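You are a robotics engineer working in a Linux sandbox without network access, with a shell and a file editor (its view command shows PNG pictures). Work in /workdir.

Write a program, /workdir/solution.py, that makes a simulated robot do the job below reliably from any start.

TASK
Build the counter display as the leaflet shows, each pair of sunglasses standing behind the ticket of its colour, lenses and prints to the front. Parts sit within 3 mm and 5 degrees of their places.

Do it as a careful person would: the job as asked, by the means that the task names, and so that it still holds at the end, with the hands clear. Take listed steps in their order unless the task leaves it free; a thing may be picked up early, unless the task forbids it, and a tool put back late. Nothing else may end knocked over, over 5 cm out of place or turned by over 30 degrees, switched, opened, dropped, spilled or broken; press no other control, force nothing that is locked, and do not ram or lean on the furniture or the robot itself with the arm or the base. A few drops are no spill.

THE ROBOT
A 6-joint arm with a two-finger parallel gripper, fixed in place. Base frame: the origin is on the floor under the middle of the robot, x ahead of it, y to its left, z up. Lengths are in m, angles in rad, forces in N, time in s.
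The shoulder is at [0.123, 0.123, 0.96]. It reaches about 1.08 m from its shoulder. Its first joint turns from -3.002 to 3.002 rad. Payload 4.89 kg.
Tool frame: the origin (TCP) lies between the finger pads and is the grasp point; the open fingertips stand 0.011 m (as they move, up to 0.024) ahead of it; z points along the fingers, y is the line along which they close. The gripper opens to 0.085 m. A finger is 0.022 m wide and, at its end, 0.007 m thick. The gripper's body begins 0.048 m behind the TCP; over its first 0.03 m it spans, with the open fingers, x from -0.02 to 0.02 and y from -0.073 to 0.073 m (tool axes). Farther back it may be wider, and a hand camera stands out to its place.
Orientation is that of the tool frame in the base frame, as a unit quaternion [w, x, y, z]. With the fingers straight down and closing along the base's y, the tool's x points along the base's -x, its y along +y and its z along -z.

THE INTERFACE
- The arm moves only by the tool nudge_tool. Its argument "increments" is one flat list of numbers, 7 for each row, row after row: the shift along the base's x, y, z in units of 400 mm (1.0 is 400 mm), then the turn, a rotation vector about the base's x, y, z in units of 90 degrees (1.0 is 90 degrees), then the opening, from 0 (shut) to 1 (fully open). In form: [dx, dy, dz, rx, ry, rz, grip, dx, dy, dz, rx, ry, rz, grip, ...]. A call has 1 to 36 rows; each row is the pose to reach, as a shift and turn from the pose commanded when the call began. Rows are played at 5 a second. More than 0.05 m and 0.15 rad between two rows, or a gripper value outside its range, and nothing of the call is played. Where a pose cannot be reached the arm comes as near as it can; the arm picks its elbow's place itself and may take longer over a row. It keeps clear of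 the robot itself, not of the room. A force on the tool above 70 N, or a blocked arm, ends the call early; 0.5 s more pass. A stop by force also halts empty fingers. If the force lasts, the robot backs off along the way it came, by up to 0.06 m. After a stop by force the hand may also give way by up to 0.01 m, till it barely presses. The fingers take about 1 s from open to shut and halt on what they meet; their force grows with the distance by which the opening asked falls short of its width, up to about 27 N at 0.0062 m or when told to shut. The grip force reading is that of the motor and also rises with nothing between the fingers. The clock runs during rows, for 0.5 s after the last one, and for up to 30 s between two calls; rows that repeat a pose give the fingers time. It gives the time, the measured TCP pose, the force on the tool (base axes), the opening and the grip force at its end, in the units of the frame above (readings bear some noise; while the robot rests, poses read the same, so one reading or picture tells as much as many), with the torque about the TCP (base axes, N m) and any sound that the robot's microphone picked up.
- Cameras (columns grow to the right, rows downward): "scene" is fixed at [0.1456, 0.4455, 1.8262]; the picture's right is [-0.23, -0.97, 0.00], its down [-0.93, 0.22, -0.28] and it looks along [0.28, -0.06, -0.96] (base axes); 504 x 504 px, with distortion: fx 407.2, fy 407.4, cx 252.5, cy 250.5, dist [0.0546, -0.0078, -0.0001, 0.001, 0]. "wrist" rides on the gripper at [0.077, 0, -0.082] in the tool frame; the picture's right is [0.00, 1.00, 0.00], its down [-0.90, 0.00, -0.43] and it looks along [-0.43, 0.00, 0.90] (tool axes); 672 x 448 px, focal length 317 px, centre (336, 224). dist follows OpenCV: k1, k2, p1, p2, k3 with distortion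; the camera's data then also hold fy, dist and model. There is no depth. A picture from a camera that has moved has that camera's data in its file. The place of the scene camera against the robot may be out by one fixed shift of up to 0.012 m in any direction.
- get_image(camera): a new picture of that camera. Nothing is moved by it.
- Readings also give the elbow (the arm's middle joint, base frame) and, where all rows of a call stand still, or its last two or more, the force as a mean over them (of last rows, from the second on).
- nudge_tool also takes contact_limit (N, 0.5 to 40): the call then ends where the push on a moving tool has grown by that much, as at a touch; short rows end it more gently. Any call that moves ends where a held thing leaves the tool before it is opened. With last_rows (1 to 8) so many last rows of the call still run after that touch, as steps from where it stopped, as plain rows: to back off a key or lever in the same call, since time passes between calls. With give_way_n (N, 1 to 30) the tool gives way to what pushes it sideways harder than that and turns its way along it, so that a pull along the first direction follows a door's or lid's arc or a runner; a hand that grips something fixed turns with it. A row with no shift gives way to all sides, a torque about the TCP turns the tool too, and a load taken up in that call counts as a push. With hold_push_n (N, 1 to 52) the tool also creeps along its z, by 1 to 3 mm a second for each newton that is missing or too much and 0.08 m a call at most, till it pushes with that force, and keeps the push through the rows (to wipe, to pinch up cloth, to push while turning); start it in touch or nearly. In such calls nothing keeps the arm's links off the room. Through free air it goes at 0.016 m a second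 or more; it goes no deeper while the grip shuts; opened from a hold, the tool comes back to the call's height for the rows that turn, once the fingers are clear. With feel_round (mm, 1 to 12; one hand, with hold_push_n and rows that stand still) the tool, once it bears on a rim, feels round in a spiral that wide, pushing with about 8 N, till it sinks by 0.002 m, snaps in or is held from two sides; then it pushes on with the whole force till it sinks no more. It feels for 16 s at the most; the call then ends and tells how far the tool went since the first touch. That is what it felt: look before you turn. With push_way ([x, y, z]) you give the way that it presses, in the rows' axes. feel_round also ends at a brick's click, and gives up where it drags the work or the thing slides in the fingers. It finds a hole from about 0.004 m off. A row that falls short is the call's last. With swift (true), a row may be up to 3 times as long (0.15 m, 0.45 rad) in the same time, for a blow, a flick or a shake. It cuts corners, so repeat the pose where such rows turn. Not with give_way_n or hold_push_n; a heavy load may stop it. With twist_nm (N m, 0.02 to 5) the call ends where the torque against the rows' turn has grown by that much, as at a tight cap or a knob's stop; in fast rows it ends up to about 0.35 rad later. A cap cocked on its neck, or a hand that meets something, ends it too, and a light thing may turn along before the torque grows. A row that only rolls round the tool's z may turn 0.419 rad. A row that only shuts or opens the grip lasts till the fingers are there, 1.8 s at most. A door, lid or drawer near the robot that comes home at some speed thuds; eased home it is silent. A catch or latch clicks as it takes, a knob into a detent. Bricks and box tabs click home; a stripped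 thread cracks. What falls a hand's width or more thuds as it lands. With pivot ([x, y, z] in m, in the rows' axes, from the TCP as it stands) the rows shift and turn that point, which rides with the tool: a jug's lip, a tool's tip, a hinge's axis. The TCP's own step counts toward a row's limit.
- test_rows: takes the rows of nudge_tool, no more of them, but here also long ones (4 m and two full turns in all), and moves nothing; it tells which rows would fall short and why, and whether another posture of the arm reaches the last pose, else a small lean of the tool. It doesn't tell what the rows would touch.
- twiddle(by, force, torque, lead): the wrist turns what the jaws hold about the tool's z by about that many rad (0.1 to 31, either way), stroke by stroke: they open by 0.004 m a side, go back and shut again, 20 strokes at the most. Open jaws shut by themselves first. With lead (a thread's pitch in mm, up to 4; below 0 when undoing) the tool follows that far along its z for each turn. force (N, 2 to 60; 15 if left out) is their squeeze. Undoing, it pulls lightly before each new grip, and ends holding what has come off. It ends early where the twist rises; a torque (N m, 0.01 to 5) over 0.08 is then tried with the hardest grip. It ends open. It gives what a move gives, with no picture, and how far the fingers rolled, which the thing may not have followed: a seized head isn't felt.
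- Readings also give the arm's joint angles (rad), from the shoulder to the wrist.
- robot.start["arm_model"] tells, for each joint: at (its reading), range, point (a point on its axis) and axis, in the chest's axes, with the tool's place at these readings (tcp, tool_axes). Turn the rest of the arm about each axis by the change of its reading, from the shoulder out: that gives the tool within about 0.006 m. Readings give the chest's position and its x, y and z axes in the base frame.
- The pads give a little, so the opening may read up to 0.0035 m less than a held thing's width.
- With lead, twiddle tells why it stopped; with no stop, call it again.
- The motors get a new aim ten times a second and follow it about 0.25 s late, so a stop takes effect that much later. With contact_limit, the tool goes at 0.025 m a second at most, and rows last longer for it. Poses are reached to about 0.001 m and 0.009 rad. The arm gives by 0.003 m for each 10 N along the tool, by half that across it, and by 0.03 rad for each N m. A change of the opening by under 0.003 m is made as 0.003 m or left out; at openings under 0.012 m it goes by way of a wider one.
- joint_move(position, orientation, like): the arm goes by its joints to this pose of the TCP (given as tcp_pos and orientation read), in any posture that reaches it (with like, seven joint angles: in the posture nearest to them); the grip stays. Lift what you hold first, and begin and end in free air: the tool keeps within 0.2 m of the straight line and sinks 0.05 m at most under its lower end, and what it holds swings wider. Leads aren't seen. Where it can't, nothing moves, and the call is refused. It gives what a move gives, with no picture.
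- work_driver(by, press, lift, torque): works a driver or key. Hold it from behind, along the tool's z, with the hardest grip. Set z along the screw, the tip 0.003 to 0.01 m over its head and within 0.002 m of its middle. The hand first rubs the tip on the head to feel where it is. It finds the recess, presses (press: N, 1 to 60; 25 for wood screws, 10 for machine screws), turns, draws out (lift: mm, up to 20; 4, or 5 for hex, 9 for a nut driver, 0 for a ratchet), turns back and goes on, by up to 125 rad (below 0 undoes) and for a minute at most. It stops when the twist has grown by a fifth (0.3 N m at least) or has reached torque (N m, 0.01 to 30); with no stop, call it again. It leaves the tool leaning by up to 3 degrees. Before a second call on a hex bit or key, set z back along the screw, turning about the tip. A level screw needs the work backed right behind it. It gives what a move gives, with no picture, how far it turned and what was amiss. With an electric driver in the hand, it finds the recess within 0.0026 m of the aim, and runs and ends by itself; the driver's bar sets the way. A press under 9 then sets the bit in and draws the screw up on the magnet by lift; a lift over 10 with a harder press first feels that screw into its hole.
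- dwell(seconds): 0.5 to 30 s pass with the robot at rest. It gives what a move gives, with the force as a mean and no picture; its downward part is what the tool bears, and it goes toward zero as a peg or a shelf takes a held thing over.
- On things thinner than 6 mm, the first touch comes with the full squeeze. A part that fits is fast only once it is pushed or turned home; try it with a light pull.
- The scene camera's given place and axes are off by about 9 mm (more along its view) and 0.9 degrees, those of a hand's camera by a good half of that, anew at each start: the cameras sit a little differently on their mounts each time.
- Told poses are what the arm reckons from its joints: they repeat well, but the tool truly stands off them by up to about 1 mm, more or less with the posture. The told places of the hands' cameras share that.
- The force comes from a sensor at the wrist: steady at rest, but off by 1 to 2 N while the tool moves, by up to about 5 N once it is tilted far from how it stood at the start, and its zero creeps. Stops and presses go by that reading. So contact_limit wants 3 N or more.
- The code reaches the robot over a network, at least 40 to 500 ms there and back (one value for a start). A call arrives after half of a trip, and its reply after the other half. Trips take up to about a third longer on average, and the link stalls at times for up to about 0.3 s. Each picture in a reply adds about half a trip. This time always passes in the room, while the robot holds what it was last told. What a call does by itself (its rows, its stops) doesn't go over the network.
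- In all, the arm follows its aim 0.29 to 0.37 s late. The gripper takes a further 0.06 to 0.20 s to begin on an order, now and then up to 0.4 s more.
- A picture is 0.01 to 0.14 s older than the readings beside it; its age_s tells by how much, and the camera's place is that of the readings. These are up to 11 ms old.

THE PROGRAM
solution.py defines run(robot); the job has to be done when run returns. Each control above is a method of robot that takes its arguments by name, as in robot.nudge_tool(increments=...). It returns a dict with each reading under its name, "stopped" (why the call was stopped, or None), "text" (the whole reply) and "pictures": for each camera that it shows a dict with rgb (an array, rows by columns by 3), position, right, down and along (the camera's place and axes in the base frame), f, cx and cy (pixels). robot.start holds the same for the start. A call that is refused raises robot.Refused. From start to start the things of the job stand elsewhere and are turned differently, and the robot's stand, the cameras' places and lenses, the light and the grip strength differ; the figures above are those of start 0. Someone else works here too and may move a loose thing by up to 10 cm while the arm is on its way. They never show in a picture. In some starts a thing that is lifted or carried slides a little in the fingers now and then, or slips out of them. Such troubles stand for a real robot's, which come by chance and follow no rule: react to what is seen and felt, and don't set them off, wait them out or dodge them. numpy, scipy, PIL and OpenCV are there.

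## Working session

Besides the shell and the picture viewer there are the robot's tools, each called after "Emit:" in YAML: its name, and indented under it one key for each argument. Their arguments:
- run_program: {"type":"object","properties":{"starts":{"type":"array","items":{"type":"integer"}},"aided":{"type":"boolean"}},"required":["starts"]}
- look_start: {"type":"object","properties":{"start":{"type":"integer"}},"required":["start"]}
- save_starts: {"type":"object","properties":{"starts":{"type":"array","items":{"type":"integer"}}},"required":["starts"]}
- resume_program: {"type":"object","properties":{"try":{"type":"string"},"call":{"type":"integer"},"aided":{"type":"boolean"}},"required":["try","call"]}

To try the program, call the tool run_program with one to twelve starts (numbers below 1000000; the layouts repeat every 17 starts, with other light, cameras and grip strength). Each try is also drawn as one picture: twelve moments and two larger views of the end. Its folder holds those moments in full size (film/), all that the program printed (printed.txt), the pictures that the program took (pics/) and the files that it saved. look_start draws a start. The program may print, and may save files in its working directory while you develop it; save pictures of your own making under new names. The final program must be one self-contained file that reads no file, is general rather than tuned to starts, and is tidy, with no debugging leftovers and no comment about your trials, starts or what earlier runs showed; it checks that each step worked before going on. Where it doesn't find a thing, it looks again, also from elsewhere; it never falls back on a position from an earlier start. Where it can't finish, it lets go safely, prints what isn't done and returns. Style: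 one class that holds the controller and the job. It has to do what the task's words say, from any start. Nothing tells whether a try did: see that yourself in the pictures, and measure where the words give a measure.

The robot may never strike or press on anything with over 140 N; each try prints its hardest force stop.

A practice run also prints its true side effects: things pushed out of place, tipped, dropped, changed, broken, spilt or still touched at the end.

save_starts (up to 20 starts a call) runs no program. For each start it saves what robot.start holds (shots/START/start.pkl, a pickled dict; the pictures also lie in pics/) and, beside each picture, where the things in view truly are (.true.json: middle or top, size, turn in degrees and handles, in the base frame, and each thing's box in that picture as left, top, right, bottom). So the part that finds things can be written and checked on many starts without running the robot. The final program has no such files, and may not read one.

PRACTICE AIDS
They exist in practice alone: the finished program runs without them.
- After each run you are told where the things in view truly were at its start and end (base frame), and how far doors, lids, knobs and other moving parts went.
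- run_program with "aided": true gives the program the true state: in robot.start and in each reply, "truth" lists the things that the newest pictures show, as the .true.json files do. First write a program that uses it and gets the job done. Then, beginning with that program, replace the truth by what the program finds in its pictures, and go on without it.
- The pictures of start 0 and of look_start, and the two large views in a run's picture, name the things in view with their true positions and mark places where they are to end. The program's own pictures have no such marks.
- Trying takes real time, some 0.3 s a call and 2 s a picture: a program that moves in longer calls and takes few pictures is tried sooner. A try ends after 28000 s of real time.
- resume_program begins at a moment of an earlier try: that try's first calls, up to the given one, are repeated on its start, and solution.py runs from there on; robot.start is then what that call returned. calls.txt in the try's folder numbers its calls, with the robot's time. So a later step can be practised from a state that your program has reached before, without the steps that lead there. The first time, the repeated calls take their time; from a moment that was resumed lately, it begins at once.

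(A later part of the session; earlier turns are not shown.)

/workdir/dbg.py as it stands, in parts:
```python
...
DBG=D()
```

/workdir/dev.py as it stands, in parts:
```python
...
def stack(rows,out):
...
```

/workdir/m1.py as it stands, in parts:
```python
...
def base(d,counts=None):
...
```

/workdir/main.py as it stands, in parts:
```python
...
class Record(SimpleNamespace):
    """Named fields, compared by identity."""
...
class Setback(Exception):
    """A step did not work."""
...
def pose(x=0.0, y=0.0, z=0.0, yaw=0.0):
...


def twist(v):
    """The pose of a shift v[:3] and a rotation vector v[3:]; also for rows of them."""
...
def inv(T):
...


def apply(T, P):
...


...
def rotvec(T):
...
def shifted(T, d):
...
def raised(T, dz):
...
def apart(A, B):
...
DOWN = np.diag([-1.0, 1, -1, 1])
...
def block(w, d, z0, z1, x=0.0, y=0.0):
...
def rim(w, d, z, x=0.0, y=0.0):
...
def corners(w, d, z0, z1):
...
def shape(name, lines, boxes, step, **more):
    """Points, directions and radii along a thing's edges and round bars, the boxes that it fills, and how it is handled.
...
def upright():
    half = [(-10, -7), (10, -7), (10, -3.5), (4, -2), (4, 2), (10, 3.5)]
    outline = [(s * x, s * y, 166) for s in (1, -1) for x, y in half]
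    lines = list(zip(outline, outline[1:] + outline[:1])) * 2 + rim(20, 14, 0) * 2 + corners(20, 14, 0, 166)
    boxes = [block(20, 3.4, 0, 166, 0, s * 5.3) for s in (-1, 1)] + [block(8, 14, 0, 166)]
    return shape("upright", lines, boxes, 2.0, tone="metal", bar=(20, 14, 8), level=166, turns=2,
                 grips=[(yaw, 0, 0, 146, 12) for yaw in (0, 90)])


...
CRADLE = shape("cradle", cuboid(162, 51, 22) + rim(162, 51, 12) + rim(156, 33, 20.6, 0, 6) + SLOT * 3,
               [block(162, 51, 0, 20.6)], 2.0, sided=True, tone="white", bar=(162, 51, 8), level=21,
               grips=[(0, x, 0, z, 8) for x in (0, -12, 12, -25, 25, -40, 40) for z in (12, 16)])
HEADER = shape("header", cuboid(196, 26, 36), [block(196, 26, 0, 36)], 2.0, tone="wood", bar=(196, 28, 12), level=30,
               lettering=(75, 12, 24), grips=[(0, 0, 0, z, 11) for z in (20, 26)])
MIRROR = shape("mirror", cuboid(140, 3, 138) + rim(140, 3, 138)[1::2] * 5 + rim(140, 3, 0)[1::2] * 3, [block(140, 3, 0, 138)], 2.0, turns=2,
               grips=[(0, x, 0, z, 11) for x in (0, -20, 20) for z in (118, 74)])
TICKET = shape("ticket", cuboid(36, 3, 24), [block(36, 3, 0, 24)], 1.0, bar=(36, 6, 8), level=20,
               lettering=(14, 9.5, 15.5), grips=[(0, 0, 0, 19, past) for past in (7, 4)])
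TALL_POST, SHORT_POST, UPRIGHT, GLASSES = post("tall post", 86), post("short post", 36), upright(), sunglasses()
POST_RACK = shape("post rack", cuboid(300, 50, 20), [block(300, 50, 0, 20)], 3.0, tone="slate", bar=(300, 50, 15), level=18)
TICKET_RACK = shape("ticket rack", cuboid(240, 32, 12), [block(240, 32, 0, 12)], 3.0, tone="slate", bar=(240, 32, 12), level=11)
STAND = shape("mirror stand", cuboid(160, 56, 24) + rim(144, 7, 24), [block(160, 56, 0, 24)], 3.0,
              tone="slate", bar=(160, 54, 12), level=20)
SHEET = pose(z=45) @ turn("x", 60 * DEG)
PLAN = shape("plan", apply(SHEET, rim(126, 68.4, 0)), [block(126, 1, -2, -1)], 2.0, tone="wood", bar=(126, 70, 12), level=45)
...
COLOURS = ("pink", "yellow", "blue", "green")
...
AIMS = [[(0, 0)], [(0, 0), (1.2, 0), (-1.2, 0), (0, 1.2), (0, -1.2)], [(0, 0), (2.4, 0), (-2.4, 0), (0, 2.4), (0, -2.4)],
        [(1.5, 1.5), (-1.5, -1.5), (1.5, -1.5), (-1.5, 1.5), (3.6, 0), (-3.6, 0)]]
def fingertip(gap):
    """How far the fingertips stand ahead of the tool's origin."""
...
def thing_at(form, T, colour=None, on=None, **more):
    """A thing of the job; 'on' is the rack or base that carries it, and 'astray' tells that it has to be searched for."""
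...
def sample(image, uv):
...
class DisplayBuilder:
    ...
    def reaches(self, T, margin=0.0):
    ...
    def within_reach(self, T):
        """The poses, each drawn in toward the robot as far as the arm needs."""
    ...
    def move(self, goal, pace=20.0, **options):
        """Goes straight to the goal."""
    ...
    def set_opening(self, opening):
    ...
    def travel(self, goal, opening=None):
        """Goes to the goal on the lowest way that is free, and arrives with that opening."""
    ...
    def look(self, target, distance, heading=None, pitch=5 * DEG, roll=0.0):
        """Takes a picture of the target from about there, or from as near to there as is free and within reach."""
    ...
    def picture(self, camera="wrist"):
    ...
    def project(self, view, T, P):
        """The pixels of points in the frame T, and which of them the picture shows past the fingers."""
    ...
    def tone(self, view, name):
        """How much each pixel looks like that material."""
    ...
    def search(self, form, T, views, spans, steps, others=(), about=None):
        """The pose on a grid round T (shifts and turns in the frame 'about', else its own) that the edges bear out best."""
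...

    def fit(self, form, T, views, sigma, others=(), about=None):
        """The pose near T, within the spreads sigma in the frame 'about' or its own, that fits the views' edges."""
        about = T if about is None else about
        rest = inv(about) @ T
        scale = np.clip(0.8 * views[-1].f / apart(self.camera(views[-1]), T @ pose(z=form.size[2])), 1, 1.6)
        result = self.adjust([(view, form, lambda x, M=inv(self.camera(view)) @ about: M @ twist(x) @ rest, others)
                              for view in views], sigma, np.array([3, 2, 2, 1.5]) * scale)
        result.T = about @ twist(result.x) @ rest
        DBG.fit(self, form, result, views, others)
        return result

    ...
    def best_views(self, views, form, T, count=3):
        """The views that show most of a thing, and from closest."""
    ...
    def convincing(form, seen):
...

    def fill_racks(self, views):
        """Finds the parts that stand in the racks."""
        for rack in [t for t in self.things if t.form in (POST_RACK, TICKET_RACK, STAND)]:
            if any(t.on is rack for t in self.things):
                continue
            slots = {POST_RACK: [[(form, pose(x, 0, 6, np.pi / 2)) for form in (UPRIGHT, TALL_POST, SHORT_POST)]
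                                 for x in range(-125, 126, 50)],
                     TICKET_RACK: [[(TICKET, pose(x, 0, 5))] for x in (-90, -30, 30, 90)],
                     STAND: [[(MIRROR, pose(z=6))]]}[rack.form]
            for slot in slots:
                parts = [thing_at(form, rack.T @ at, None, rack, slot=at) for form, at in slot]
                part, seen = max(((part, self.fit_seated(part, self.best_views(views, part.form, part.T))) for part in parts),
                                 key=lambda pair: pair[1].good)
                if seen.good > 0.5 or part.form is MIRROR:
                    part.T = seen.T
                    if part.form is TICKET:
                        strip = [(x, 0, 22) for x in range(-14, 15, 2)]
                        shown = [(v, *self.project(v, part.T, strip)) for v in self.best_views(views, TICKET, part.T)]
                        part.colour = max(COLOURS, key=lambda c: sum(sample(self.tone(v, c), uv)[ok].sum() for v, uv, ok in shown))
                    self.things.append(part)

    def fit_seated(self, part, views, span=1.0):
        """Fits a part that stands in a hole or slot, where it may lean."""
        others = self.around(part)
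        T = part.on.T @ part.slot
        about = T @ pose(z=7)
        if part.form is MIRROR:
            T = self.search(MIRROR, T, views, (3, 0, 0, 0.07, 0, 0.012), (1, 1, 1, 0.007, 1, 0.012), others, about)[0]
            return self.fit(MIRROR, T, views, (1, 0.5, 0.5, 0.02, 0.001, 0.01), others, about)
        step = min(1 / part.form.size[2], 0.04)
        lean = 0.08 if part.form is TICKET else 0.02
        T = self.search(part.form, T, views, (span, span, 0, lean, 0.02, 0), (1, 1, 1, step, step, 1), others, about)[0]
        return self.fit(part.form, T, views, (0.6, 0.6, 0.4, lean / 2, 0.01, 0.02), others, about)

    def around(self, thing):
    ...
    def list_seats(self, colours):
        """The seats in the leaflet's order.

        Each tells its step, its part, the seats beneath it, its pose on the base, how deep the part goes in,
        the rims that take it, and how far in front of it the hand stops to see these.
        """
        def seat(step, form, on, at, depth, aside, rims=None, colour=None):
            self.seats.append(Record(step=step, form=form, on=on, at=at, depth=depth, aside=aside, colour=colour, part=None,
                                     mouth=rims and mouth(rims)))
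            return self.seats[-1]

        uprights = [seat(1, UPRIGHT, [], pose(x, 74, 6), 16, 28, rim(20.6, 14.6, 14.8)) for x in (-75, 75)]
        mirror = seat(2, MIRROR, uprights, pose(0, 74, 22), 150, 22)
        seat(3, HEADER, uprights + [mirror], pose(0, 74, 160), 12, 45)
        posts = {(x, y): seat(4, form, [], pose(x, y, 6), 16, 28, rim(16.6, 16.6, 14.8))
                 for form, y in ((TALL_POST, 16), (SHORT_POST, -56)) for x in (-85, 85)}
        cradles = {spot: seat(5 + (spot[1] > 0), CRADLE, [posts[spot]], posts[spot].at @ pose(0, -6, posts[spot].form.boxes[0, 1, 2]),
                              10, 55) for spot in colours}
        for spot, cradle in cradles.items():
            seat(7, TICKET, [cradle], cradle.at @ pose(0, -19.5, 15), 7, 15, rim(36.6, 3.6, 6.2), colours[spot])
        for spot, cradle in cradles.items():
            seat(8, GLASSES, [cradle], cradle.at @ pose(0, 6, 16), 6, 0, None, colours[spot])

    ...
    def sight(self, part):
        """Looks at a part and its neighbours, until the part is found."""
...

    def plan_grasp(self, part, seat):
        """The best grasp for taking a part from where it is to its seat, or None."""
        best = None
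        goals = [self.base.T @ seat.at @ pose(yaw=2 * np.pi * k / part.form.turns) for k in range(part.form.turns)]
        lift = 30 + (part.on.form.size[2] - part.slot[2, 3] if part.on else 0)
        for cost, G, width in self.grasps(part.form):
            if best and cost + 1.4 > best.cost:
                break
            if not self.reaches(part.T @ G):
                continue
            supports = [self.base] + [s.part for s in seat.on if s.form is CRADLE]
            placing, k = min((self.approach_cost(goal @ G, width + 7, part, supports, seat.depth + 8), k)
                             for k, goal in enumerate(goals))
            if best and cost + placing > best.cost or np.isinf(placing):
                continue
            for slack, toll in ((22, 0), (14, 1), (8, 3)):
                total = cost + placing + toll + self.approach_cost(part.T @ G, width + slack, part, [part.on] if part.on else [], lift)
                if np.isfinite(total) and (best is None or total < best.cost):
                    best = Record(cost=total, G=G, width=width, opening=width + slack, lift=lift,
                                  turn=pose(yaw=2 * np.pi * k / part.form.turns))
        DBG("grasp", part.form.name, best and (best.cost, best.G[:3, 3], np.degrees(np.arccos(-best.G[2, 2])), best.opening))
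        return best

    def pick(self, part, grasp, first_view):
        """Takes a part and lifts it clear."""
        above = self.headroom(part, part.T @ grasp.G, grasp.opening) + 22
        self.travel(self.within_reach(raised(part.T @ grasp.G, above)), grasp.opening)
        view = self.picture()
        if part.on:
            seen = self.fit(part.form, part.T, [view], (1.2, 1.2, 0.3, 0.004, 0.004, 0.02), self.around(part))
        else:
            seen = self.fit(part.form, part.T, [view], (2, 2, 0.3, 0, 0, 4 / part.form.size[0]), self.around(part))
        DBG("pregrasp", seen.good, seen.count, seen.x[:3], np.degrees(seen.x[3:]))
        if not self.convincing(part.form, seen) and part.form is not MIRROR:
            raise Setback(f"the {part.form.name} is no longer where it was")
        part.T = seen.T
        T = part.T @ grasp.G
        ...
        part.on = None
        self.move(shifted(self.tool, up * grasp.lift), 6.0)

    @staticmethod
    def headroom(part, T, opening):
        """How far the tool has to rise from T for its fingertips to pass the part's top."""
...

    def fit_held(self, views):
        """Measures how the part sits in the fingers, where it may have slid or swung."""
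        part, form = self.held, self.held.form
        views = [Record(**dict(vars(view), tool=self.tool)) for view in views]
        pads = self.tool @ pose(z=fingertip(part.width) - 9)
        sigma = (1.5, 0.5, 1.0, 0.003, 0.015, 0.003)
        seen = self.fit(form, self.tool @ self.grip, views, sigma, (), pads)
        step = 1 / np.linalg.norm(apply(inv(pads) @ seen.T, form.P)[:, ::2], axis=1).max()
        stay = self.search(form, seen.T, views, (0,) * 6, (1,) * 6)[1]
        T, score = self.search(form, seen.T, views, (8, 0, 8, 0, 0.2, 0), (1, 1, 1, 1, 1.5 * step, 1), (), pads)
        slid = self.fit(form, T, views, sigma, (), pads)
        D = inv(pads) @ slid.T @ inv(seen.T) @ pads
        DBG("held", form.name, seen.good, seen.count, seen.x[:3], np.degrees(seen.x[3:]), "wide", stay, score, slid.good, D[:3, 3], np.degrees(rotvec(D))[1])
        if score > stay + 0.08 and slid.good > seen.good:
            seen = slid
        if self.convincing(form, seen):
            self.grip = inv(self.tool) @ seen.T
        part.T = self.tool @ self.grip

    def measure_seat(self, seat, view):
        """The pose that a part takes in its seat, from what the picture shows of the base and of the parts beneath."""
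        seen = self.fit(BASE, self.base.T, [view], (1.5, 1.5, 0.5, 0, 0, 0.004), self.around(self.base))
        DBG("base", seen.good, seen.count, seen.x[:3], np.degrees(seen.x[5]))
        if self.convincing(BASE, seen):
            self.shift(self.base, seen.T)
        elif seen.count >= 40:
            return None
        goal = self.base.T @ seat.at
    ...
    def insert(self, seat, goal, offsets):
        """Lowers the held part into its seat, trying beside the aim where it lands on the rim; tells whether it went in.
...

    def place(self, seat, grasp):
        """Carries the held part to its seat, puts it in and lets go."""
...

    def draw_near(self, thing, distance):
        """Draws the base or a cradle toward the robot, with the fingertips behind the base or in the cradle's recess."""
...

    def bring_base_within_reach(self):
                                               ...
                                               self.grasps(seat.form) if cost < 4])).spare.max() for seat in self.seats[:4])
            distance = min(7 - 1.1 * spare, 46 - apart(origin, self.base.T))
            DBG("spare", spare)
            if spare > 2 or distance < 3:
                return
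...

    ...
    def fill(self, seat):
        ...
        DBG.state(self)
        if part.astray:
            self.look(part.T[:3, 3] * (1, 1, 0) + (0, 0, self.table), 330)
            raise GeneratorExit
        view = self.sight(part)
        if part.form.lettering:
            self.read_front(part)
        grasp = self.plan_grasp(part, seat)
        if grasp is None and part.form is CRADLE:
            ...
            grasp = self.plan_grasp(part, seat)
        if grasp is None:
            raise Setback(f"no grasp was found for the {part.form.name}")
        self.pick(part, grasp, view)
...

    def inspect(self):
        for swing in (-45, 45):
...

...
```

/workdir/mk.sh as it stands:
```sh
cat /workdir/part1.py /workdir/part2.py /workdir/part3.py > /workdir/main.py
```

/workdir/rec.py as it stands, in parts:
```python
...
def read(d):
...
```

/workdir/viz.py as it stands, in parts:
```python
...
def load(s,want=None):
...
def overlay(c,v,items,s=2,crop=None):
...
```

View /workdir/v/a.png

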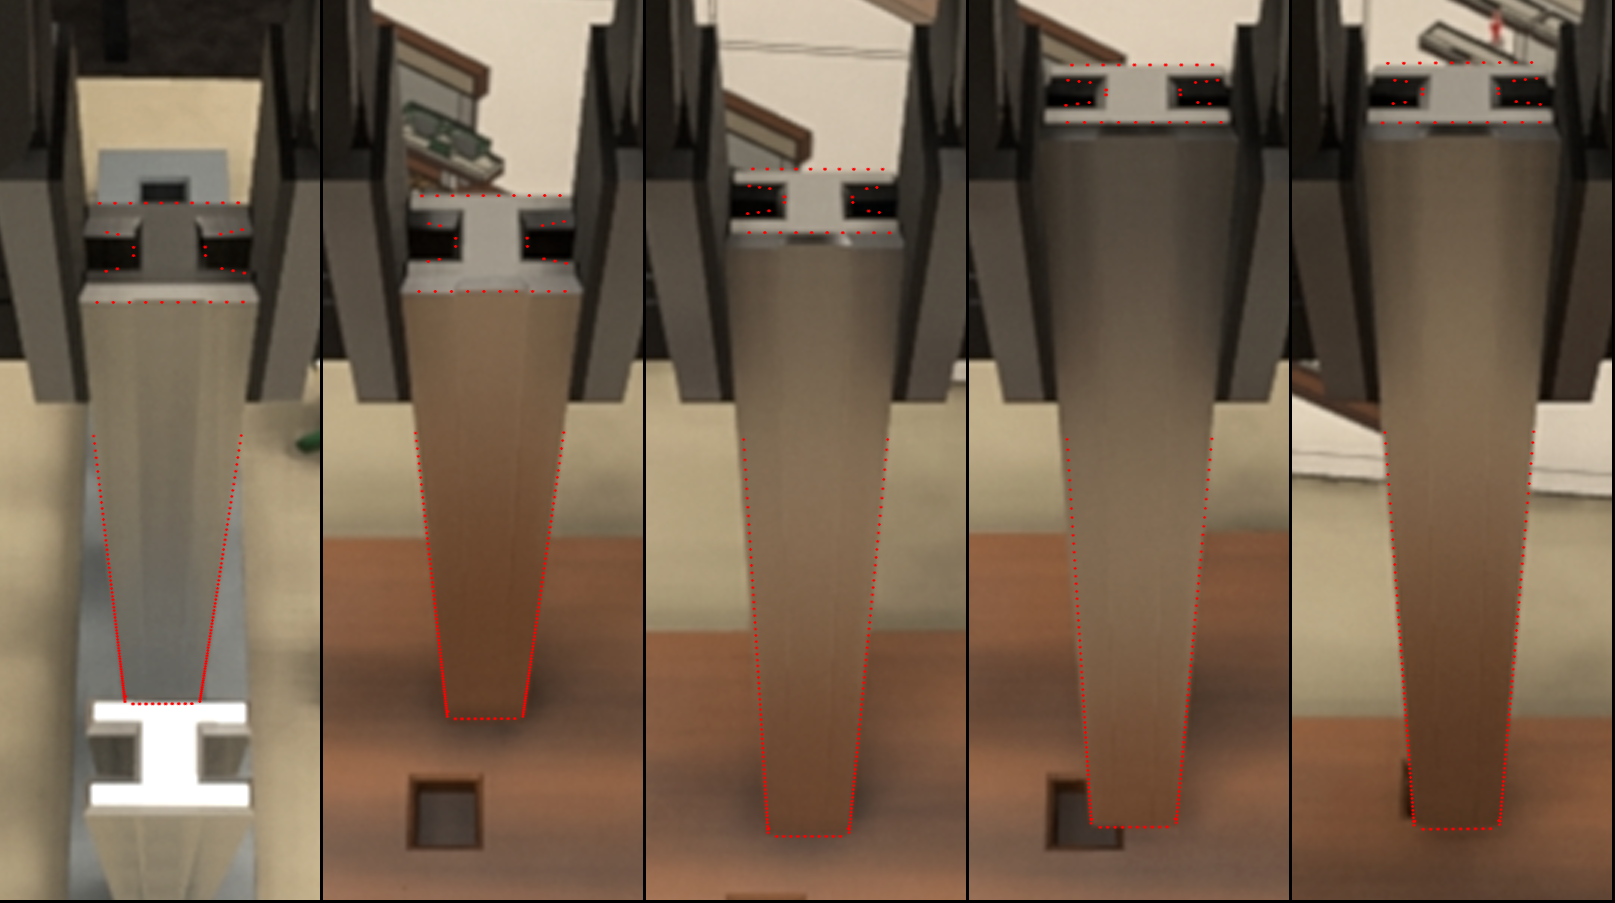

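```bash
cd /workdir && cp part1.py p1_v3.py && cp part2.py p2_v3.py && cp part3.py p3_v3.py && python3 - <<'E'
import re
s=open('part3.py').read()
def sub(a,b,new):
    global s
    i=s.index(a);j=s.index(b,i);s=s[:i]+new+s[j:]
sub('    def fill_racks','    def fit_seated','''    def fill_racks(self, views):
        """Finds the parts that stand in the racks."""
        for rack in [t for t in self.things if t.form in RACKS]:
            for at, forms in RACKS[rack.form]:
                if any(t.on is rack and apart(t.slot, at) < 1 for t in self.things):
                    continue
                parts = [thing_at(form, rack.T @ at, None, rack, slot=at) for form in forms]
                part, seen = max(((part, self.fit_seated(part, self.best_views(views, part.form, part.T))) for part in parts),
                                 key=lambda pair: pair[1].good)
                DBG("rack", part.form.name, seen.good)
                if seen.good > 0.35 or part.form is MIRROR:
                    part.T = seen.T
                    if part.form is TICKET:
                        strip = [(x, 0, 22) for x in range(-14, 15, 2)]
                        shown = [(v, *self.project(v, part.T, strip)) for v in self.best_views(views, TICKET, part.T)]
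                        part.colour = max(COLOURS, key=lambda c: sum(sample(self.tone(v, c), uv)[ok].sum() for v, uv, ok in shown))
                    self.things.append(part)

''')
s=s.replace('''pose(x, 74, 6), 16, 28, rim(20.6, 14.6, 14.8))''','pose(x, 74, 6), 16, 0)').replace('pose(x, y, 6), 16, 28, rim(16.6, 16.6, 14.8))','pose(x, y, 6), 16, 0)')
sub('    def fit_held','    def measure_seat','''    def fit_held(self, views):
        """Measures how the part sits in the fingers, where it may have slid or swung; tells by how much that changed."""
        part, form = self.held, self.held.form
        views = [Record(**dict(vars(view), tool=self.tool)) for view in views]
        pads = self.tool @ pose(z=fingertip(part.width) - 9)
        before, down = self.tool @ self.grip, -pads[2, :3] * (1, 0, 1)
        step = 1 / np.linalg.norm(apply(inv(pads) @ before, form.P)[:, ::2], axis=1).max()
        tries = []
        for slide, swing, wide in [(0, 0, 0)] + list(itertools.product((-6, 0, 6, 12, 18), (-0.3, -0.15, 0, 0.15, 0.3), [1])):
            T = pads @ twist(np.r_[down * slide, 0, swing, 0]) @ inv(pads) @ before
            T = self.search(form, T, views, wide * np.array((4, 0, 3, 0, 0.075, 0)), (1, 1, 1, 1, 1.5 * step, 1), (), pads)[0]
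            seen = self.fit(form, T, views, (1.5, 0.5, 1.0, 0.003, 0.015, 0.003), (), pads, wide == 0)
            change = inv(pads) @ seen.T @ inv(before) @ pads
            seen.change = np.r_[change[:3, 3], rotvec(change)]
            seen.score = self.search(form, seen.T, views, (0,) * 6, (1,) * 6)[1]
            seen.worth = (seen.score - 0.03 * wide - 0.004 * np.linalg.norm(np.cross(change[:3, 3], down))
                          - 0.08 * abs(seen.change[4]))
            tries.append(seen)
        seen = max(tries, key=lambda t: t.worth)
        DBG("held", form.name, *[(t.score, t.good, t.count, t.change[:3], np.degrees(t.change[4])) for t in (tries[0], max(tries[1:], key=lambda t: t.worth))], "SLID" * (seen is not tries[0]))
        DBG.fit(self, form, seen, views, ())
        if self.convincing(form, seen):
            self.grip = inv(self.tool) @ seen.T
        part.T = self.tool @ self.grip
        return np.linalg.norm(apply(part.T, form.P) - apply(before, form.P), axis=1).max()

''')
sub('    def place(','    def draw_near','''    def hover(self, goal, height, extra):
        """The tool's pose that holds the part so high over a goal, and up to so much higher as the arm reaches."""
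        poses = np.array([raised(goal @ inv(self.grip), height + more) for more in np.linspace(extra, 0, 10)])
        return poses[np.argmax(np.r_[self.reaches(poses[:-1], 2), True])]

    def regrip(self, grasp):
        """Stands the held plate on the base, and takes a new hold on it with the fingers loosely round it."""
        part = self.held
        rest = self.base.T @ REST @ grasp.rest
        self.travel(self.hover(rest, 8, 22))
        self.fit_held([self.picture()])
        self.move(self.hover(rest, 8, 0), 5.0)
        self.move(raised(rest @ inv(self.grip), -8), 1.5, contact_limit=4)
        DBG("rested", self.force, (inv(rest) @ self.tool @ self.grip)[:3, 3])
        self.held = None
        self.set_opening(part.width + 7)
        self.move(rest @ grasp.G, 4.0, contact_limit=8)
        self.set_opening(0)
        self.held, self.grip = part, inv(self.tool) @ rest
        self.move(raised(self.tool, 25), 6.0)
        self.fit_held([self.picture()])

    def place(self, seat, grasp):
        """Carries the held part to its seat, puts it in and lets go."""
        part = self.held
        for offsets in AIMS:
            self.travel(self.hover(self.base.T @ pose(0, -seat.aside) @ seat.at @ grasp.turn, seat.depth + 8, 0 if seat.aside > 20 else 16))
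            views = [self.picture()]
            if self.fit_held(views) > 3 or not seat.aside:
                self.move(self.hover(self.base.T @ pose(0, -seat.aside) @ seat.at @ grasp.turn, seat.depth + 8, 0), 5.0)
                views = [self.picture()]
                self.fit_held(views)
            goal = self.measure_seat(seat, views[0])
            if goal is None:
                self.sight(self.base)
                continue
            if seat.aside:
                self.move(self.hover(goal @ grasp.turn, seat.depth + 8, 0), 10.0)
                self.fit_held([self.picture()])
            if self.insert(seat, goal @ grasp.turn, offsets):
                break
            self.move(raised(self.tool, 5), 4.0)
        else:
            raise Setback(f"the {seat.form.name} did not go into its seat")
        self.fit_held([self.picture()])
        part.T, part.on, part.slot, self.held = self.tool @ self.grip @ inv(grasp.turn), self.base, seat.at, None
        self.set_opening(max(part.width + 7, 13))
        self.move(self.within_reach(raised(self.tool, self.headroom(part, self.tool, self.opening) + 18)), 8.0)
        lean = 0.003 if part.form in (CRADLE, HEADER, GLASSES) else 0.01
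        seen = self.fit(part.form, goal, [self.picture()], (1.5, 1.5, 0.7, lean, lean, 0.02), self.around(part))
        DBG("placed", part.form.name, seen.good, seen.count, (inv(self.base.T @ seat.at) @ seen.T)[:3, 3], np.degrees(rotvec(inv(self.base.T @ seat.at) @ seen.T)))
        part.T, seat.part = seen.T if self.convincing(part.form, seen) else goal, part

''')
s=s.replace('''        self.move(shifted(self.tool, up * grasp.lift), 6.0)
''','''        self.move(shifted(self.tool, up * grasp.lift), 6.0)
        self.fit_held([self.picture()])
''')
sub('        if part.astray:\n','        view = self.sight(part)','''        if part.astray:
            self.move(self.within_reach(raised(self.tool, 30)))
            self.picture()
            self.look(part.T[:3, 3] * (1, 1, 0) + (0, 0, self.table), 330)
            self.picture("scene")
            raise GeneratorExit
''')
sub('''        if grasp is None:
            raise Setback(f"no grasp was found for the {part.form.name}")''','    def inspect','''        if grasp is None and part.form is MIRROR:
            rest = Record(at=REST, on=[], depth=0)
            grasp = self.plan_grasp(part, rest)
            if grasp:
                self.pick(part, grasp, view)
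                part.T = self.base.T @ REST @ grasp.turn
                final = self.plan_grasp(part, seat, grasp.G[:3, 1])
                final.rest = grasp.turn
                self.regrip(final)
                self.place(seat, final)
                return
        if grasp is None:
            raise Setback(f"no grasp was found for the {part.form.name}")
        self.pick(part, grasp, view)
        self.place(seat, grasp)

''')
s=s.replace('def plan_grasp(self, part, seat):','def plan_grasp(self, part, seat, jaws=None):').replace('            if not self.reaches(part.T @ G):','            if not self.reaches(part.T @ G) or jaws is not None and G[:3, 1] @ jaws < 0.5:')
s=s.replace("distance = min(7 - 1.1 * spare,","distance = min(14 - 1.1 * spare,").replace("if spare > 2 or distance < 3","if spare > 8 or distance < 3")
open('part3.py','w').write(s)
s=open('part2.py').read()
s=s.replace('def fit(self, form, T, views, sigma, others=(), about=None):','def fit(self, form, T, views, sigma, others=(), about=None, log=True):').replace('        DBG.fit(self, form, result, views, others)','        log and DBG.fit(self, form, result, views, others)')
open('part2.py','w').write(s)
s=open('part1.py').read()
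s=s.replace('''SHEET = pose''','''RACKS = {POST_RACK: [(pose(x, 0, 6, np.pi / 2), (UPRIGHT, TALL_POST, SHORT_POST)) for x in range(-125, 126, 50)],
         TICKET_RACK: [(pose(x, 0, 5), (TICKET,)) for x in (-90, -30, 30, 90)], STAND: [(pose(z=6), (MIRROR,))]}
REST = pose(0, -20, 22)
SHEET = pose''',1)
sub('    half = [(-10, -7)','    boxes = [block(20, 3.4','''    half = [(-9.5, -6), (9.5, -6), (9.5, -3.5), (4, -3), (4, 3), (9.5, 3.5)]
    top = [(s * x, s * y, 166) for s in (1, -1) for x, y in half]
    lines = list(zip(top, top[1:] + top[:1])) * 2 + rim(20, 14, 163.5) + rim(20, 14, 0) * 2 + corners(20, 14, 0, 163.5)
''')
s=s.replace('boxes = [block(20, 3.4, 0, 166, 0, s * 5.3) for s in (-1, 1)] + [block(8, 14, 0, 166)]','boxes = [block(20, 3.4, 0, 166, 0, s * 5.3) for s in (-1, 1)] + [block(8, 14, 0, 166)]')
s=s.replace('return shape("upright", lines, boxes, 2.0,','return shape("upright", lines, boxes, 2.0, screens=np.array([block(20, 14, 0, 163.5)]),')
open('part1.py','w').write(s)
E
sh mk.sh; cat > h2.py <<'E'
from viz import *
import main
from scipy.optimize import minimize
# fit the upright's top shape
c,V,F,L=load('36',{47,52,55,66,76,81,83})
ims=[]
for n in (47,52,55,66,76,83):
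    v=V[n]
    if n in(47,76): T=[f for f in F if f['n']==n and f['form']=='upright'][0]['T'];pads=T
    else:
        G0=inv(pose(0,0,146,np.pi/2)@DOWN@pose(z=12-fingertip(20)));pads=v.tool@pose(z=fingertip(20)-9)
        T=pads@twist({52:[0,0,13,0,0,0],55:[0,0,13,0,0,0],66:[-3,0,1,0,.24,0],83:[0]*6}[n])@inv(pads)@v.tool@G0
        if n==83: T=[f for f in F if f['n']==n and f['form']=='upright'][0]['T']
    f=c.fit(UPRIGHT,T,[v],(1.5,.5,1,.003,.015,.003),(),pads);print(n,f.good,f.x)
    u=c.project(v,f.T,[(0,0,166)])[0][0];im=overlay(c,v,[(UPRIGHT,f.T,[])],5);h,w=im.shape[:2];x,y=int(w-u[0]*5),int(h-u[1]*5)
    ims.append(im[max(y-150,0):y+170,x-200:x+200])
stack([ims[:3],ims[3:]],'v/a.png')
E
python3 h2.py
```

```text
47 0.6742671009771987 [-0.25 -0.21 -0.55  0.    0.   -0.  ]
52 0.686046511627907 [ 0.58  0.24  0.41  0.   -0.01  0.  ]
55 0.71875 [ 0.43  0.33 -0.64  0.   -0.    0.  ]
66 0.8699186991869918 [ 1.68  0.41 -1.62  0.   -0.02 -0.  ]
76 0.9090909090909091 [ 0.03 -0.79  0.71 -0.   -0.    0.  ]
83 0.8225806451612904 [-0.27  0.02 -0.42  0.    0.   -0.  ]
```

View /workdir/v/a.png

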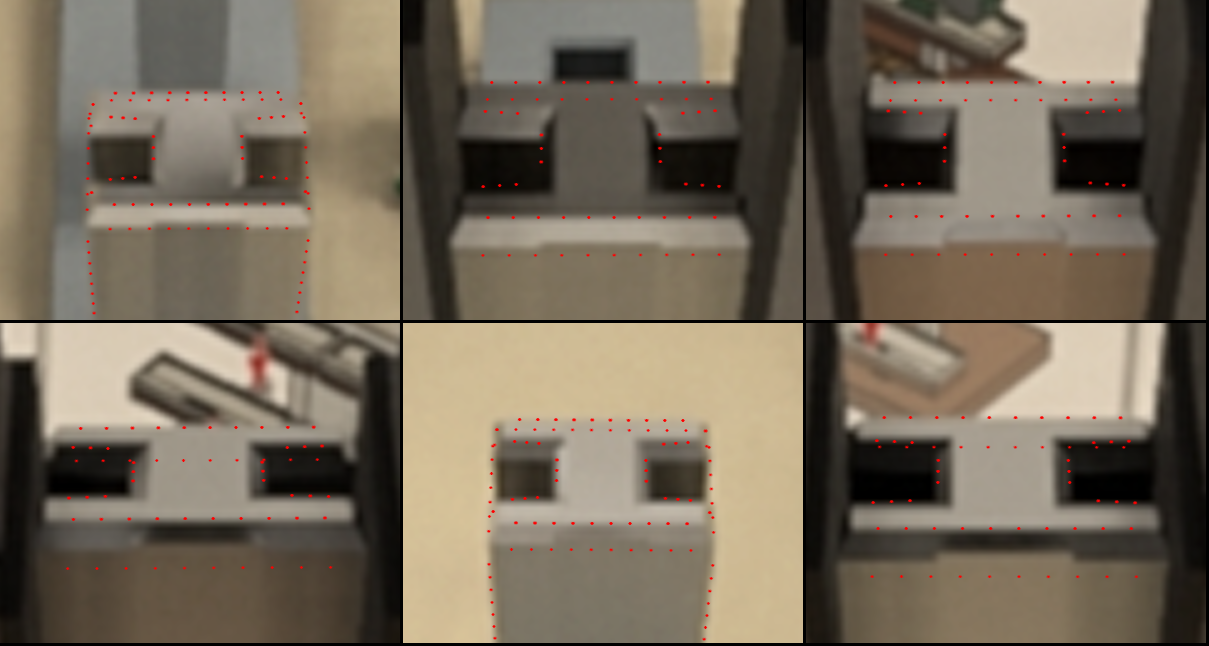

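```bash
cd /workdir && python3 - <<'E'
s=open('part1.py').read()
s=s.replace("half = [(-9.5, -6), (9.5, -6), (9.5, -3.5), (4, -3), (4, 3), (9.5, 3.5)]","half = [(-9, -6), (9, -6), (9, -3.3), (3.5, -3.3), (3.5, 3.3), (9, 3.3)]").replace("163.5","164.9").replace("screens=np.array([block(20, 14, 0, 164.9)]),","screens=np.array([block(20, 14, 0, 164.9), block(18, 12, 0, 166)]),\n                ")
open('part1.py','w').write(s)
E
sh mk.sh; python3 h2.py
```

```text
47 0.7062706270627063 [-0.2  -0.23 -0.66  0.    0.   -0.  ]
52 0.7738095238095238 [ 0.77  0.27  0.19  0.   -0.01  0.  ]
55 0.8174603174603174 [ 0.6   0.3  -0.83  0.   -0.    0.  ]
66 0.9224137931034483 [ 1.41  0.2  -1.38  0.   -0.01  0.  ]
76 0.9144736842105263 [ 0.04 -0.83  0.6  -0.   -0.   -0.  ]
83 0.8547008547008547 [-0.25 -0.03 -0.43 -0.    0.    0.  ]
```

Emit:
run_program:
  starts: [36,40,41,42]
  aided: true

```text
start 36: the program ran to its end; ended at 455 s after 181 calls; force stops 0; side effects: show mirror is still touched; picture: runs/011_start36/film.png
truly, at the start (base frame, m): display base middle [0.573, 0.646, 0.751], turned -40.0 degrees; short post middle [0.87, 0.245, 0.763], turned -169.0 degrees; display cradle middle [0.149, 0.735, 0.751], turned -44.0 degrees; blue ticket middle [0.396, 0.455, 0.757], turned -38.0 degrees; blue sunglasses middle [0.737, 0.419, 0.764], turned -48.0 degrees; short post middle [0.823, 0.164, 0.763], turned -64.0 degrees; display cradle middle [0.26, 0.738, 0.751], turned -38.0 degrees; yellow ticket middle [0.348, 0.491, 0.757], turned -38.0 degrees; yellow sunglasses middle [0.824, 0.503, 0.764], turned -51.0 degrees; tall post middle [0.768, 0.272, 0.794], turned -44.0 degrees; display cradle middle [0.33, 0.826, 0.751], turned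 -63.0 degrees; pink ticket middle [0.301, 0.528, 0.757], turned -38.0 degrees; pink sunglasses middle [0.577, 0.272, 0.764], turned -75.0 degrees; tall post middle [0.803, 0.308, 0.794], turned -44.0 degrees; display cradle middle [0.428, 0.945, 0.751], turned 35.0 degrees; green ticket middle [0.443, 0.418, 0.757], turned -38.0 degrees
truly, at the end (base frame, m): display base middle [0.546, 0.615, 0.751], turned -40.0 degrees; short post middle [0.87, 0.245, 0.763], turned -169.0 degrees; display cradle middle [0.149, 0.735, 0.751], turned -44.0 degrees; blue ticket middle [0.396, 0.455, 0.757], turned -38.0 degrees; blue sunglasses middle [0.737, 0.419, 0.764], turned -48.0 degrees; short post middle [0.823, 0.164, 0.763], turned -64.0 degrees; display cradle middle [0.26, 0.738, 0.751], turned -38.0 degrees; yellow ticket middle [0.348, 0.491, 0.757], turned -38.0 degrees; yellow sunglasses middle [0.824, 0.503, 0.764], turned -51.0 degrees; tall post middle [0.768, 0.272, 0.794], turned -44.0 degrees; display cradle middle [0.33, 0.826, 0.751], turned -63.0 degrees; pink ticket middle [0.301, 0.528, 0.757], turned -38.0 degrees; pink sunglasses middle [0.577, 0.272, 0.764], turned -75.0 degrees; tall post middle [0.803, 0.308, 0.794], turned -44.0 degrees; display cradle middle [0.428, 0.945, 0.751], turned 35.0 degrees; green ticket middle [0.443, 0.418, 0.757], turned -38.0 degrees
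Not done: the mirror did not go into its seat

start 40: the program ran to its end; ended at 440 s after 178 calls; force stops 0; side effects: show mirror is still touched; picture: runs/011_start40/film.png
truly, at the start (base frame, m): display base middle [0.561, 0.522, 0.751], turned -45.0 degrees; short post middle [0.647, 0.3, 0.763], turned -81.0 degrees; display cradle middle [0.217, 0.601, 0.751], turned 127.0 degrees; blue ticket middle [0.462, 0.322, 0.757], turned -50.0 degrees; blue sunglasses middle [0.779, 0.277, 0.764], turned -53.0 degrees; short post middle [0.683, 0.121, 0.763], turned -121.0 degrees; display cradle middle [0.281, 0.664, 0.751], turned -44.0 degrees; yellow ticket middle [0.424, 0.369, 0.757], turned -50.0 degrees; yellow sunglasses middle [0.828, 0.355, 0.764], turned -51.0 degrees; tall post middle [0.835, 0.144, 0.794], turned -40.0 degrees; display cradle middle [0.36, 0.717, 0.751], turned -51.0 degrees; pink ticket middle [0.385, 0.415, 0.757], turned -50.0 degrees; pink sunglasses middle [0.608, 0.19, 0.764], turned 98.0 degrees; tall post middle [0.867, 0.182, 0.794], turned -40.0 degrees; display cradle middle [0.556, 0.862, 0.751], turned -162.0 degrees; green ticket middle [0.501, 0.276, 0.757], turned -50.0 degrees
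truly, at the end (base frame, m): display base middle [0.561, 0.522, 0.751], turned -45.0 degrees; short post middle [0.647, 0.3, 0.763], turned -81.0 degrees; display cradle middle [0.217, 0.601, 0.751], turned 127.0 degrees; blue ticket middle [0.462, 0.322, 0.757], turned -50.0 degrees; blue sunglasses middle [0.779, 0.277, 0.764], turned -53.0 degrees; display cradle middle [0.281, 0.664, 0.751], turned -44.0 degrees; yellow ticket middle [0.424, 0.369, 0.757], turned -50.0 degrees; yellow sunglasses middle [0.828, 0.355, 0.764], turned -51.0 degrees; tall post middle [0.835, 0.144, 0.794], turned -40.0 degrees; display cradle middle [0.36, 0.717, 0.751], turned -51.0 degrees; pink ticket middle [0.385, 0.415, 0.757], turned -50.0 degrees; pink sunglasses middle [0.608, 0.19, 0.764], turned 98.0 degrees; tall post middle [0.867, 0.182, 0.794], turned -40.0 degrees; display cradle middle [0.556, 0.862, 0.751], turned -162.0 degrees; green ticket middle [0.501, 0.276, 0.757], turned -50.0 degrees; green sunglasses middle [0.727, 0.232, 0.764], turned -43.0 degrees
Not done: the mirror did not go into its seat

start 41: the program ran to its end; ended at 426 s after 186 calls; force stops 0; side effects: show mirror is still touched; picture: runs/011_start41/film.png
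truly, at the start (base frame, m): display base middle [0.565, 0.52, 0.751], turned -44.0 degrees; short post middle [0.708, 0.115, 0.763], turned -164.0 degrees; display cradle middle [0.203, 0.599, 0.751], turned -41.0 degrees; blue ticket middle [0.444, 0.348, 0.757], turned -39.0 degrees; blue sunglasses middle [0.765, 0.285, 0.764], turned 142.0 degrees; short post middle [0.656, 0.119, 0.763], turned -134.0 degrees; display cradle middle [0.259, 0.663, 0.751], turned -45.0 degrees; yellow ticket middle [0.397, 0.386, 0.757], turned -39.0 degrees; yellow sunglasses middle [0.872, 0.356, 0.764], turned -71.0 degrees; tall post middle [0.862, 0.13, 0.794], turned -50.0 degrees; display cradle middle [0.343, 0.715, 0.751], turned -53.0 degrees; pink ticket middle [0.35, 0.423, 0.757], turned -39.0 degrees; pink sunglasses middle [0.582, 0.2, 0.764], turned -33.0 degrees; tall post middle [0.9, 0.162, 0.794], turned -50.0 degrees; display cradle middle [0.437, 0.878, 0.751], turned -118.0 degrees; green ticket middle [0.491, 0.311, 0.757], turned -39.0 degrees
truly, at the end (base frame, m): display base middle [0.565, 0.52, 0.751], turned -44.0 degrees; short post middle [0.708, 0.115, 0.763], turned -164.0 degrees; display cradle middle [0.203, 0.599, 0.751], turned -41.0 degrees; blue ticket middle [0.444, 0.348, 0.757], turned -39.0 degrees; blue sunglasses middle [0.765, 0.285, 0.764], turned 142.0 degrees; short post middle [0.656, 0.119, 0.763], turned -134.0 degrees; display cradle middle [0.259, 0.663, 0.751], turned -45.0 degrees; yellow sunglasses middle [0.872, 0.356, 0.764], turned -71.0 degrees; tall post middle [0.862, 0.13, 0.794], turned -50.0 degrees; display cradle middle [0.343, 0.715, 0.751], turned -53.0 degrees; pink sunglasses middle [0.582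, 0.2, 0.764], turned -33.0 degrees; tall post middle [0.9, 0.162, 0.794], turned -50.0 degrees; display cradle middle [0.437, 0.878, 0.751], turned -118.0 degrees; green ticket middle [0.491, 0.311, 0.757], turned -39.0 degrees; green sunglasses middle [0.734, 0.203, 0.764], turned -61.0 degrees; grooved upright middle [0.67, 0.522, 0.829], turned -44.0 degrees
Not done: the mirror did not go into its seat

start 42: the program ran to its end; ended at 379 s after 173 calls; force stops 0; side effects: show mirror is still touched; picture: runs/011_start42/film.png
truly, at the start (base frame, m): display base middle [0.503, 0.61, 0.751], turned -39.0 degrees; short post middle [0.642, 0.199, 0.763], turned -84.0 degrees; display cradle middle [0.158, 0.661, 0.751], turned -49.0 degrees; blue ticket middle [0.372, 0.398, 0.757], turned -47.0 degrees; blue sunglasses middle [0.706, 0.374, 0.764], turned -48.0 degrees; short post middle [0.507, 0.401, 0.763], turned -69.0 degrees; display cradle middle [0.211, 0.731, 0.751], turned -49.0 degrees; yellow ticket middle [0.332, 0.442, 0.757], turned -47.0 degrees; yellow sunglasses middle [0.823, 0.453, 0.764], turned -40.0 degrees; tall post middle [0.843, 0.233, 0.794], turned -40.0 degrees; display cradle middle [0.28, 0.806, 0.751], turned -44.0 degrees; pink ticket middle [0.291, 0.486, 0.757], turned -47.0 degrees; pink sunglasses middle [0.559, 0.267, 0.764], turned 160.0 degrees; tall post middle [0.875, 0.271, 0.794], turned -40.0 degrees; display cradle middle [0.392, 0.893, 0.751], turned 74.0 degrees; green ticket middle [0.413, 0.353, 0.757], turned -47.0 degrees
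truly, at the end (base frame, m): display base middle [0.503, 0.61, 0.751], turned -39.0 degrees; short post middle [0.642, 0.199, 0.763], turned -84.0 degrees; display cradle middle [0.158, 0.661, 0.751], turned -49.0 degrees; blue ticket middle [0.372, 0.398, 0.757], turned -47.0 degrees; blue sunglasses middle [0.706, 0.374, 0.764], turned -48.0 degrees; short post middle [0.507, 0.401, 0.763], turned -69.0 degrees; display cradle middle [0.211, 0.731, 0.751], turned -49.0 degrees; yellow ticket middle [0.332, 0.442, 0.757], turned -47.0 degrees; yellow sunglasses middle [0.823, 0.453, 0.764], turned -40.0 degrees; tall post middle [0.843, 0.233, 0.794], turned -40.0 degrees; display cradle middle [0.28, 0.806, 0.751], turned -44.0 degrees; pink ticket middle [0.291, 0.486, 0.757], turned -47.0 degrees; pink sunglasses middle [0.559, 0.267, 0.764], turned 160.0 degrees; tall post middle [0.875, 0.271, 0.794], turned -40.0 degrees; display cradle middle [0.392, 0.893, 0.751], turned 74.0 degrees; green ticket middle [0.413, 0.353, 0.757], turned -47.0 degrees
Not done: the mirror did not go into its seat
```

```bash
cd /workdir && cat > lg.sh <<'E'
# lg.sh run_start [from]
grep -v -E "travel (None|0|30) |stock|rack |plan " runs/$1/dbg.txt | sed -e 's/stopped in row \([0-9]*\): the force on the tool changed by as much[ a]*/touch@\1 /' | awk -v a=${2:-0} -v b=${3:-9999} '{n=substr($1,2)+0; if(n>=a&&n<=b) print}' | cut -c1-170
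E
sh lg.sh 011_start40 0 112; echo; sh lg.sh 011_start36 80 125
```

```text
#35 spare 67.9
#35 ===== upright None [-75.0 74.0 6.00]
#37 grasp upright (3.70 [0.00 0.00 158.3] 0.00 42.0)
#39 pregrasp 0.79 247 [1.53 0.34 0.04] [0.05 -0.39 0.42]
#42 gripped 20.0 20.0 [0.50 -0.20 0.60] [0.31 -0.07 -0.05]
#44 held upright (0.49 0.76 238 [0.13 -0.17 -0.21] -0.33) (0.49 0.76 238 [0.26 -0.18 -0.36] -0.37) 
#46 held upright (0.63 0.81 240 [0.19 -0.05 -0.16] -0.04) (0.63 0.81 240 [0.19 -0.05 -0.16] -0.04) 
#48 held upright (0.60 0.87 239 [-0.06 -0.04 0.06] 0.04) (0.60 0.87 238 [-0.32 -0.02 0.33] 0.11) 
#48 base 0.82 337 [-0.02 0.13 -0.41] -0.03
#51   move touch@21 [-0.27 -0.09 6.47] gap 20.0 F [0.40 0.00 0.80] ()
#51 insert (0 0) 0.47 [0.40 0.00 0.80] [0.12 -0.06 0.47]
#52 held upright (0.57 0.85 238 [0.26 0.07 -0.64] -1.07) (0.57 0.85 238 [0.03 0.07 -0.41] -1.00) 
#55 placed upright 0.81 267 [-0.37 0.91 0.04] [0.21 0.06 -0.03]
#55 ===== upright None [75.0 74.0 6.00]
#57 grasp upright (3.72 [3.44 -0.00 158.0] 16.0 36.0)
#59 pregrasp 0.85 272 [0.02 1.12 0.13] [0.32 -0.03 -0.17]
#62 gripped 13.9 14.0 [0.30 -0.10 1.10] [0.17 0.09 0.32]
#64 held upright (0.40 0.83 217 [0.18 -0.36 -0.41] 0.49) (0.41 0.68 233 [4.92 -0.43 20.4] 3.43) 
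#66 held upright (0.50 0.78 219 [0.37 0.01 -0.30] -0.22) (0.51 0.77 221 [0.96 -0.03 -0.90] -0.45) 
#68 held upright (0.51 0.78 219 [0.26 -0.04 -0.25] -0.00) (0.51 0.78 219 [0.26 -0.04 -0.25] -0.00) 
#68 base 0.76 362 [-0.10 0.31 0.05] -0.04
#71   move touch@21 [-0.25 -0.39 7.07] gap 13.9 F [-0.20 0.90 -0.40] ()
#71 insert (0 0) 1.07 [-0.20 0.90 -0.40] [-0.38 -0.01 1.08]
#72 held upright (0.45 0.73 216 [-0.31 -0.04 0.16] -0.31) (0.51 0.79 219 [1.12 -0.04 -2.19] -2.71) SLID
#75 placed upright 0.73 268 [-0.77 -0.02 0.55] [-0.05 0.01 -0.10]
#75 ===== mirror None [0.00 74.0 22.0]
#77 grasp mirror (1.57 [0.00 0.00 131.4] 0.00 25.0)
#79 pregrasp 0.73 225 [0.68 -0.55 -0.02] [0.13 0.06 0.08]
#82 gripped 4.10 3.00 [-0.10 0.20 0.80] [-0.05 0.42 -0.54]
#84 held mirror (0.66 0.98 142 [0.30 0.02 0.38] 0.67) (0.67 0.99 141 [0.22 0.09 1.29] 0.70) 
#86 held mirror (0.67 1.00 141 [-0.08 0.06 0.40] -0.12) (0.78 0.88 126 [-1.51 -0.27 8.81] -6.54) SLID
#88 held mirror (0.79 0.94 127 [0.04 -0.09 -0.38] 0.21) (0.79 0.94 124 [-0.04 -0.20 -3.17] -1.58) 
#88 base 0.74 422 [-0.61 -0.20 0.71] 0.02
#88 carrier upright 0.69 109 [-0.35 0.79 0.03] [0.46 0.11 -0.17]
#88 carrier upright 0.57 56 [-0.74 -0.15 0.55] [0.13 0.06 -0.08]
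#90 held mirror (0.73 0.92 127 [0.06 -0.04 -0.41] 0.25) (0.73 0.90 120 [-0.38 -0.09 -3.19] -4.23) 
#93   move touch@16 [0.09 0.04 91.6] gap 4.10 F [0.30 0.40 -0.60] ()
#93 insert (0 0) 133.6 [0.30 0.40 -0.60] [-0.55 -0.43 133.7]
#97 held mirror (0.77 0.89 135 [-0.34 -0.00 -0.46] 0.26) (0.80 0.92 118 [-2.87 -0.07 -3.17] -3.42) 
#97 base 0.76 424 [-0.12 -0.13 0.43] 0.03
#97 carrier upright 0.70 115 [-0.32 0.81 0.03] [0.43 0.18 -0.31]
#97 carrier upright 0.39 59 [-0.72 -0.23 0.55] [0.19 0.07 -0.06]
#99 held mirror (0.68 0.90 136 [0.20 -0.05 -0.42] 0.67) (0.73 0.89 118 [-2.57 -0.08 -3.19] -4.20) SLID
#102   move touch@16 [0.11 0.22 90.2] gap 4.10 F [0.30 0.60 -1.40] ()
#102 insert (0 0) 132.2 [0.30 0.60 -1.40] [-0.57 1.50 132.2]
#106   move touch@17 [0.66 0.46 89.5] gap 4.10 F [0.30 0.20 -1.20] ()
#106 insert (1.20 0) 131.5 [0.30 0.20 -1.20] [1.37 0.78 131.5]
#110   move touch@17 [-0.24 -0.13 88.2] gap 4.10 F [0.20 0.00 -1.40] ()
#110 insert (-1.20 0) 130.2 [0.20 0.00 -1.40] [-1.97 0.10 130.2]

#80   move touch@22 [0.07 0.47 6.45] gap 19.9 F [0.50 0.00 0.60] ()
#80 insert (0 0) 0.45 [0.50 0.00 0.60] [-0.15 -1.02 0.46]
#81 held upright (0.58 0.79 237 [0.28 0.08 -0.35] -0.34) (0.65 0.89 239 [0.79 0.12 -1.33] -1.82) SLID
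#84 placed upright 0.88 266 [0.07 1.43 0.58] [0.45 -0.19 -0.14]
#84 ===== mirror None [0.00 74.0 22.0]
#86 grasp mirror (15.8 [11.4 0.00 128.2] 40.0 25.0)
#88 pregrasp 0.76 189 [-0.55 -0.07 -0.00] [-0.07 -0.07 0.33]
#91 gripped 3.90 3.00 [0.50 -0.20 1.10] [0.12 -0.16 -0.56]
#93 held mirror (0.45 0.90 147 [0.92 -0.11 0.18] -0.05) (0.55 0.86 90 [2.79 -0.09 1.10] 17.7) SLID
#95 held mirror (0.75 0.93 91 [-0.04 0.10 0.19] -0.20) (0.76 0.97 101 [1.38 0.10 1.99] 6.18) 
#95 base 0.74 380 [0.97 -0.21 0.31] 0.03
#95 carrier upright 0.00 0 [0.36 0.99 -1.03] [0.37 -0.20 -0.04]
#95 carrier upright 0.74 115 [0.08 1.33 0.58] [0.64 -0.17 -0.23]
#97 held mirror (0.71 0.99 91 [0.22 -0.04 0.09] -0.10) (0.79 0.93 151 [-7.66 0.87 18.9] -12.7) SLID
#100   move touch@25 [1.97 0.94 56.5] gap 3.90 F [-0.90 -1.40 -1.10] ()
#100 insert (0 0) 98.5 [-0.90 -1.40 -1.10] [0.68 0.72 98.5]
#102   move None [0.00 0.10 -5.30] gap 3.90 F [-0.10 -1.20 -1.70] (out of reach, approached as far as the arm can: row 1 (row 1: joint 3 at its end (1 is at )
#104 held mirror (0.71 0.97 151 [0.23 -0.04 -0.22] 0.08) (0.71 0.99 148 [2.01 -0.03 -3.25] -2.63) 
#104 base 0.73 281 [-0.12 -0.00 0.06] -0.04
#104 carrier upright 0.00 0 [0.36 0.99 -1.03] [0.37 -0.20 -0.04]
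#104 carrier upright 0.77 206 [0.30 0.55 0.59] [0.32 -0.21 -0.57]
#106 held mirror (0.74 0.93 150 [0.05 -0.03 -0.29] 0.06) (0.75 0.94 147 [1.72 -0.03 -3.02] -2.62) 
#109   move touch@25 [0.82 2.00 56.9] gap 3.90 F [-0.10 -1.30 0.50] ()
#109 insert (0 0) 98.9 [-0.10 -1.30 0.50] [-0.72 1.05 98.9]
#113   move touch@26 [0.70 0.37 55.5] gap 3.90 F [-0.40 -1.50 -0.10] ()
#113 insert (1.20 0) 97.5 [-0.40 -1.50 -0.10] [-0.33 1.00 97.5]
#117   move touch@25 [0.94 1.53 56.6] gap 3.90 F [0.10 -2.20 0.60] ()
#117 insert (-1.20 0) 98.6 [0.10 -2.20 0.60] [-3.92 1.00 98.7]
#119   move None [-2.25 -0.32 -1.05] gap 3.90 F [-0.30 -1.40 -1.20] (out of reach, approached as far as the arm can: row 1 (row 1: joint 3 at its end (1 is at )
#121   move touch@25 [1.15 0.28 56.1] gap 3.90 F [-0.40 -2.00 1.70] ()
#121 insert (0 1.20) 98.1 [-0.40 -2.00 1.70] [-0.26 2.52 98.1]
#125   move touch@25 [1.19 0.02 56.1] gap 3.90 F [-0.60 -1.40 -0.10] ()
#125 insert (0 -1.20) 98.1 [-0.60 -1.40 -0.10] [-0.24 -1.23 98.1]
```

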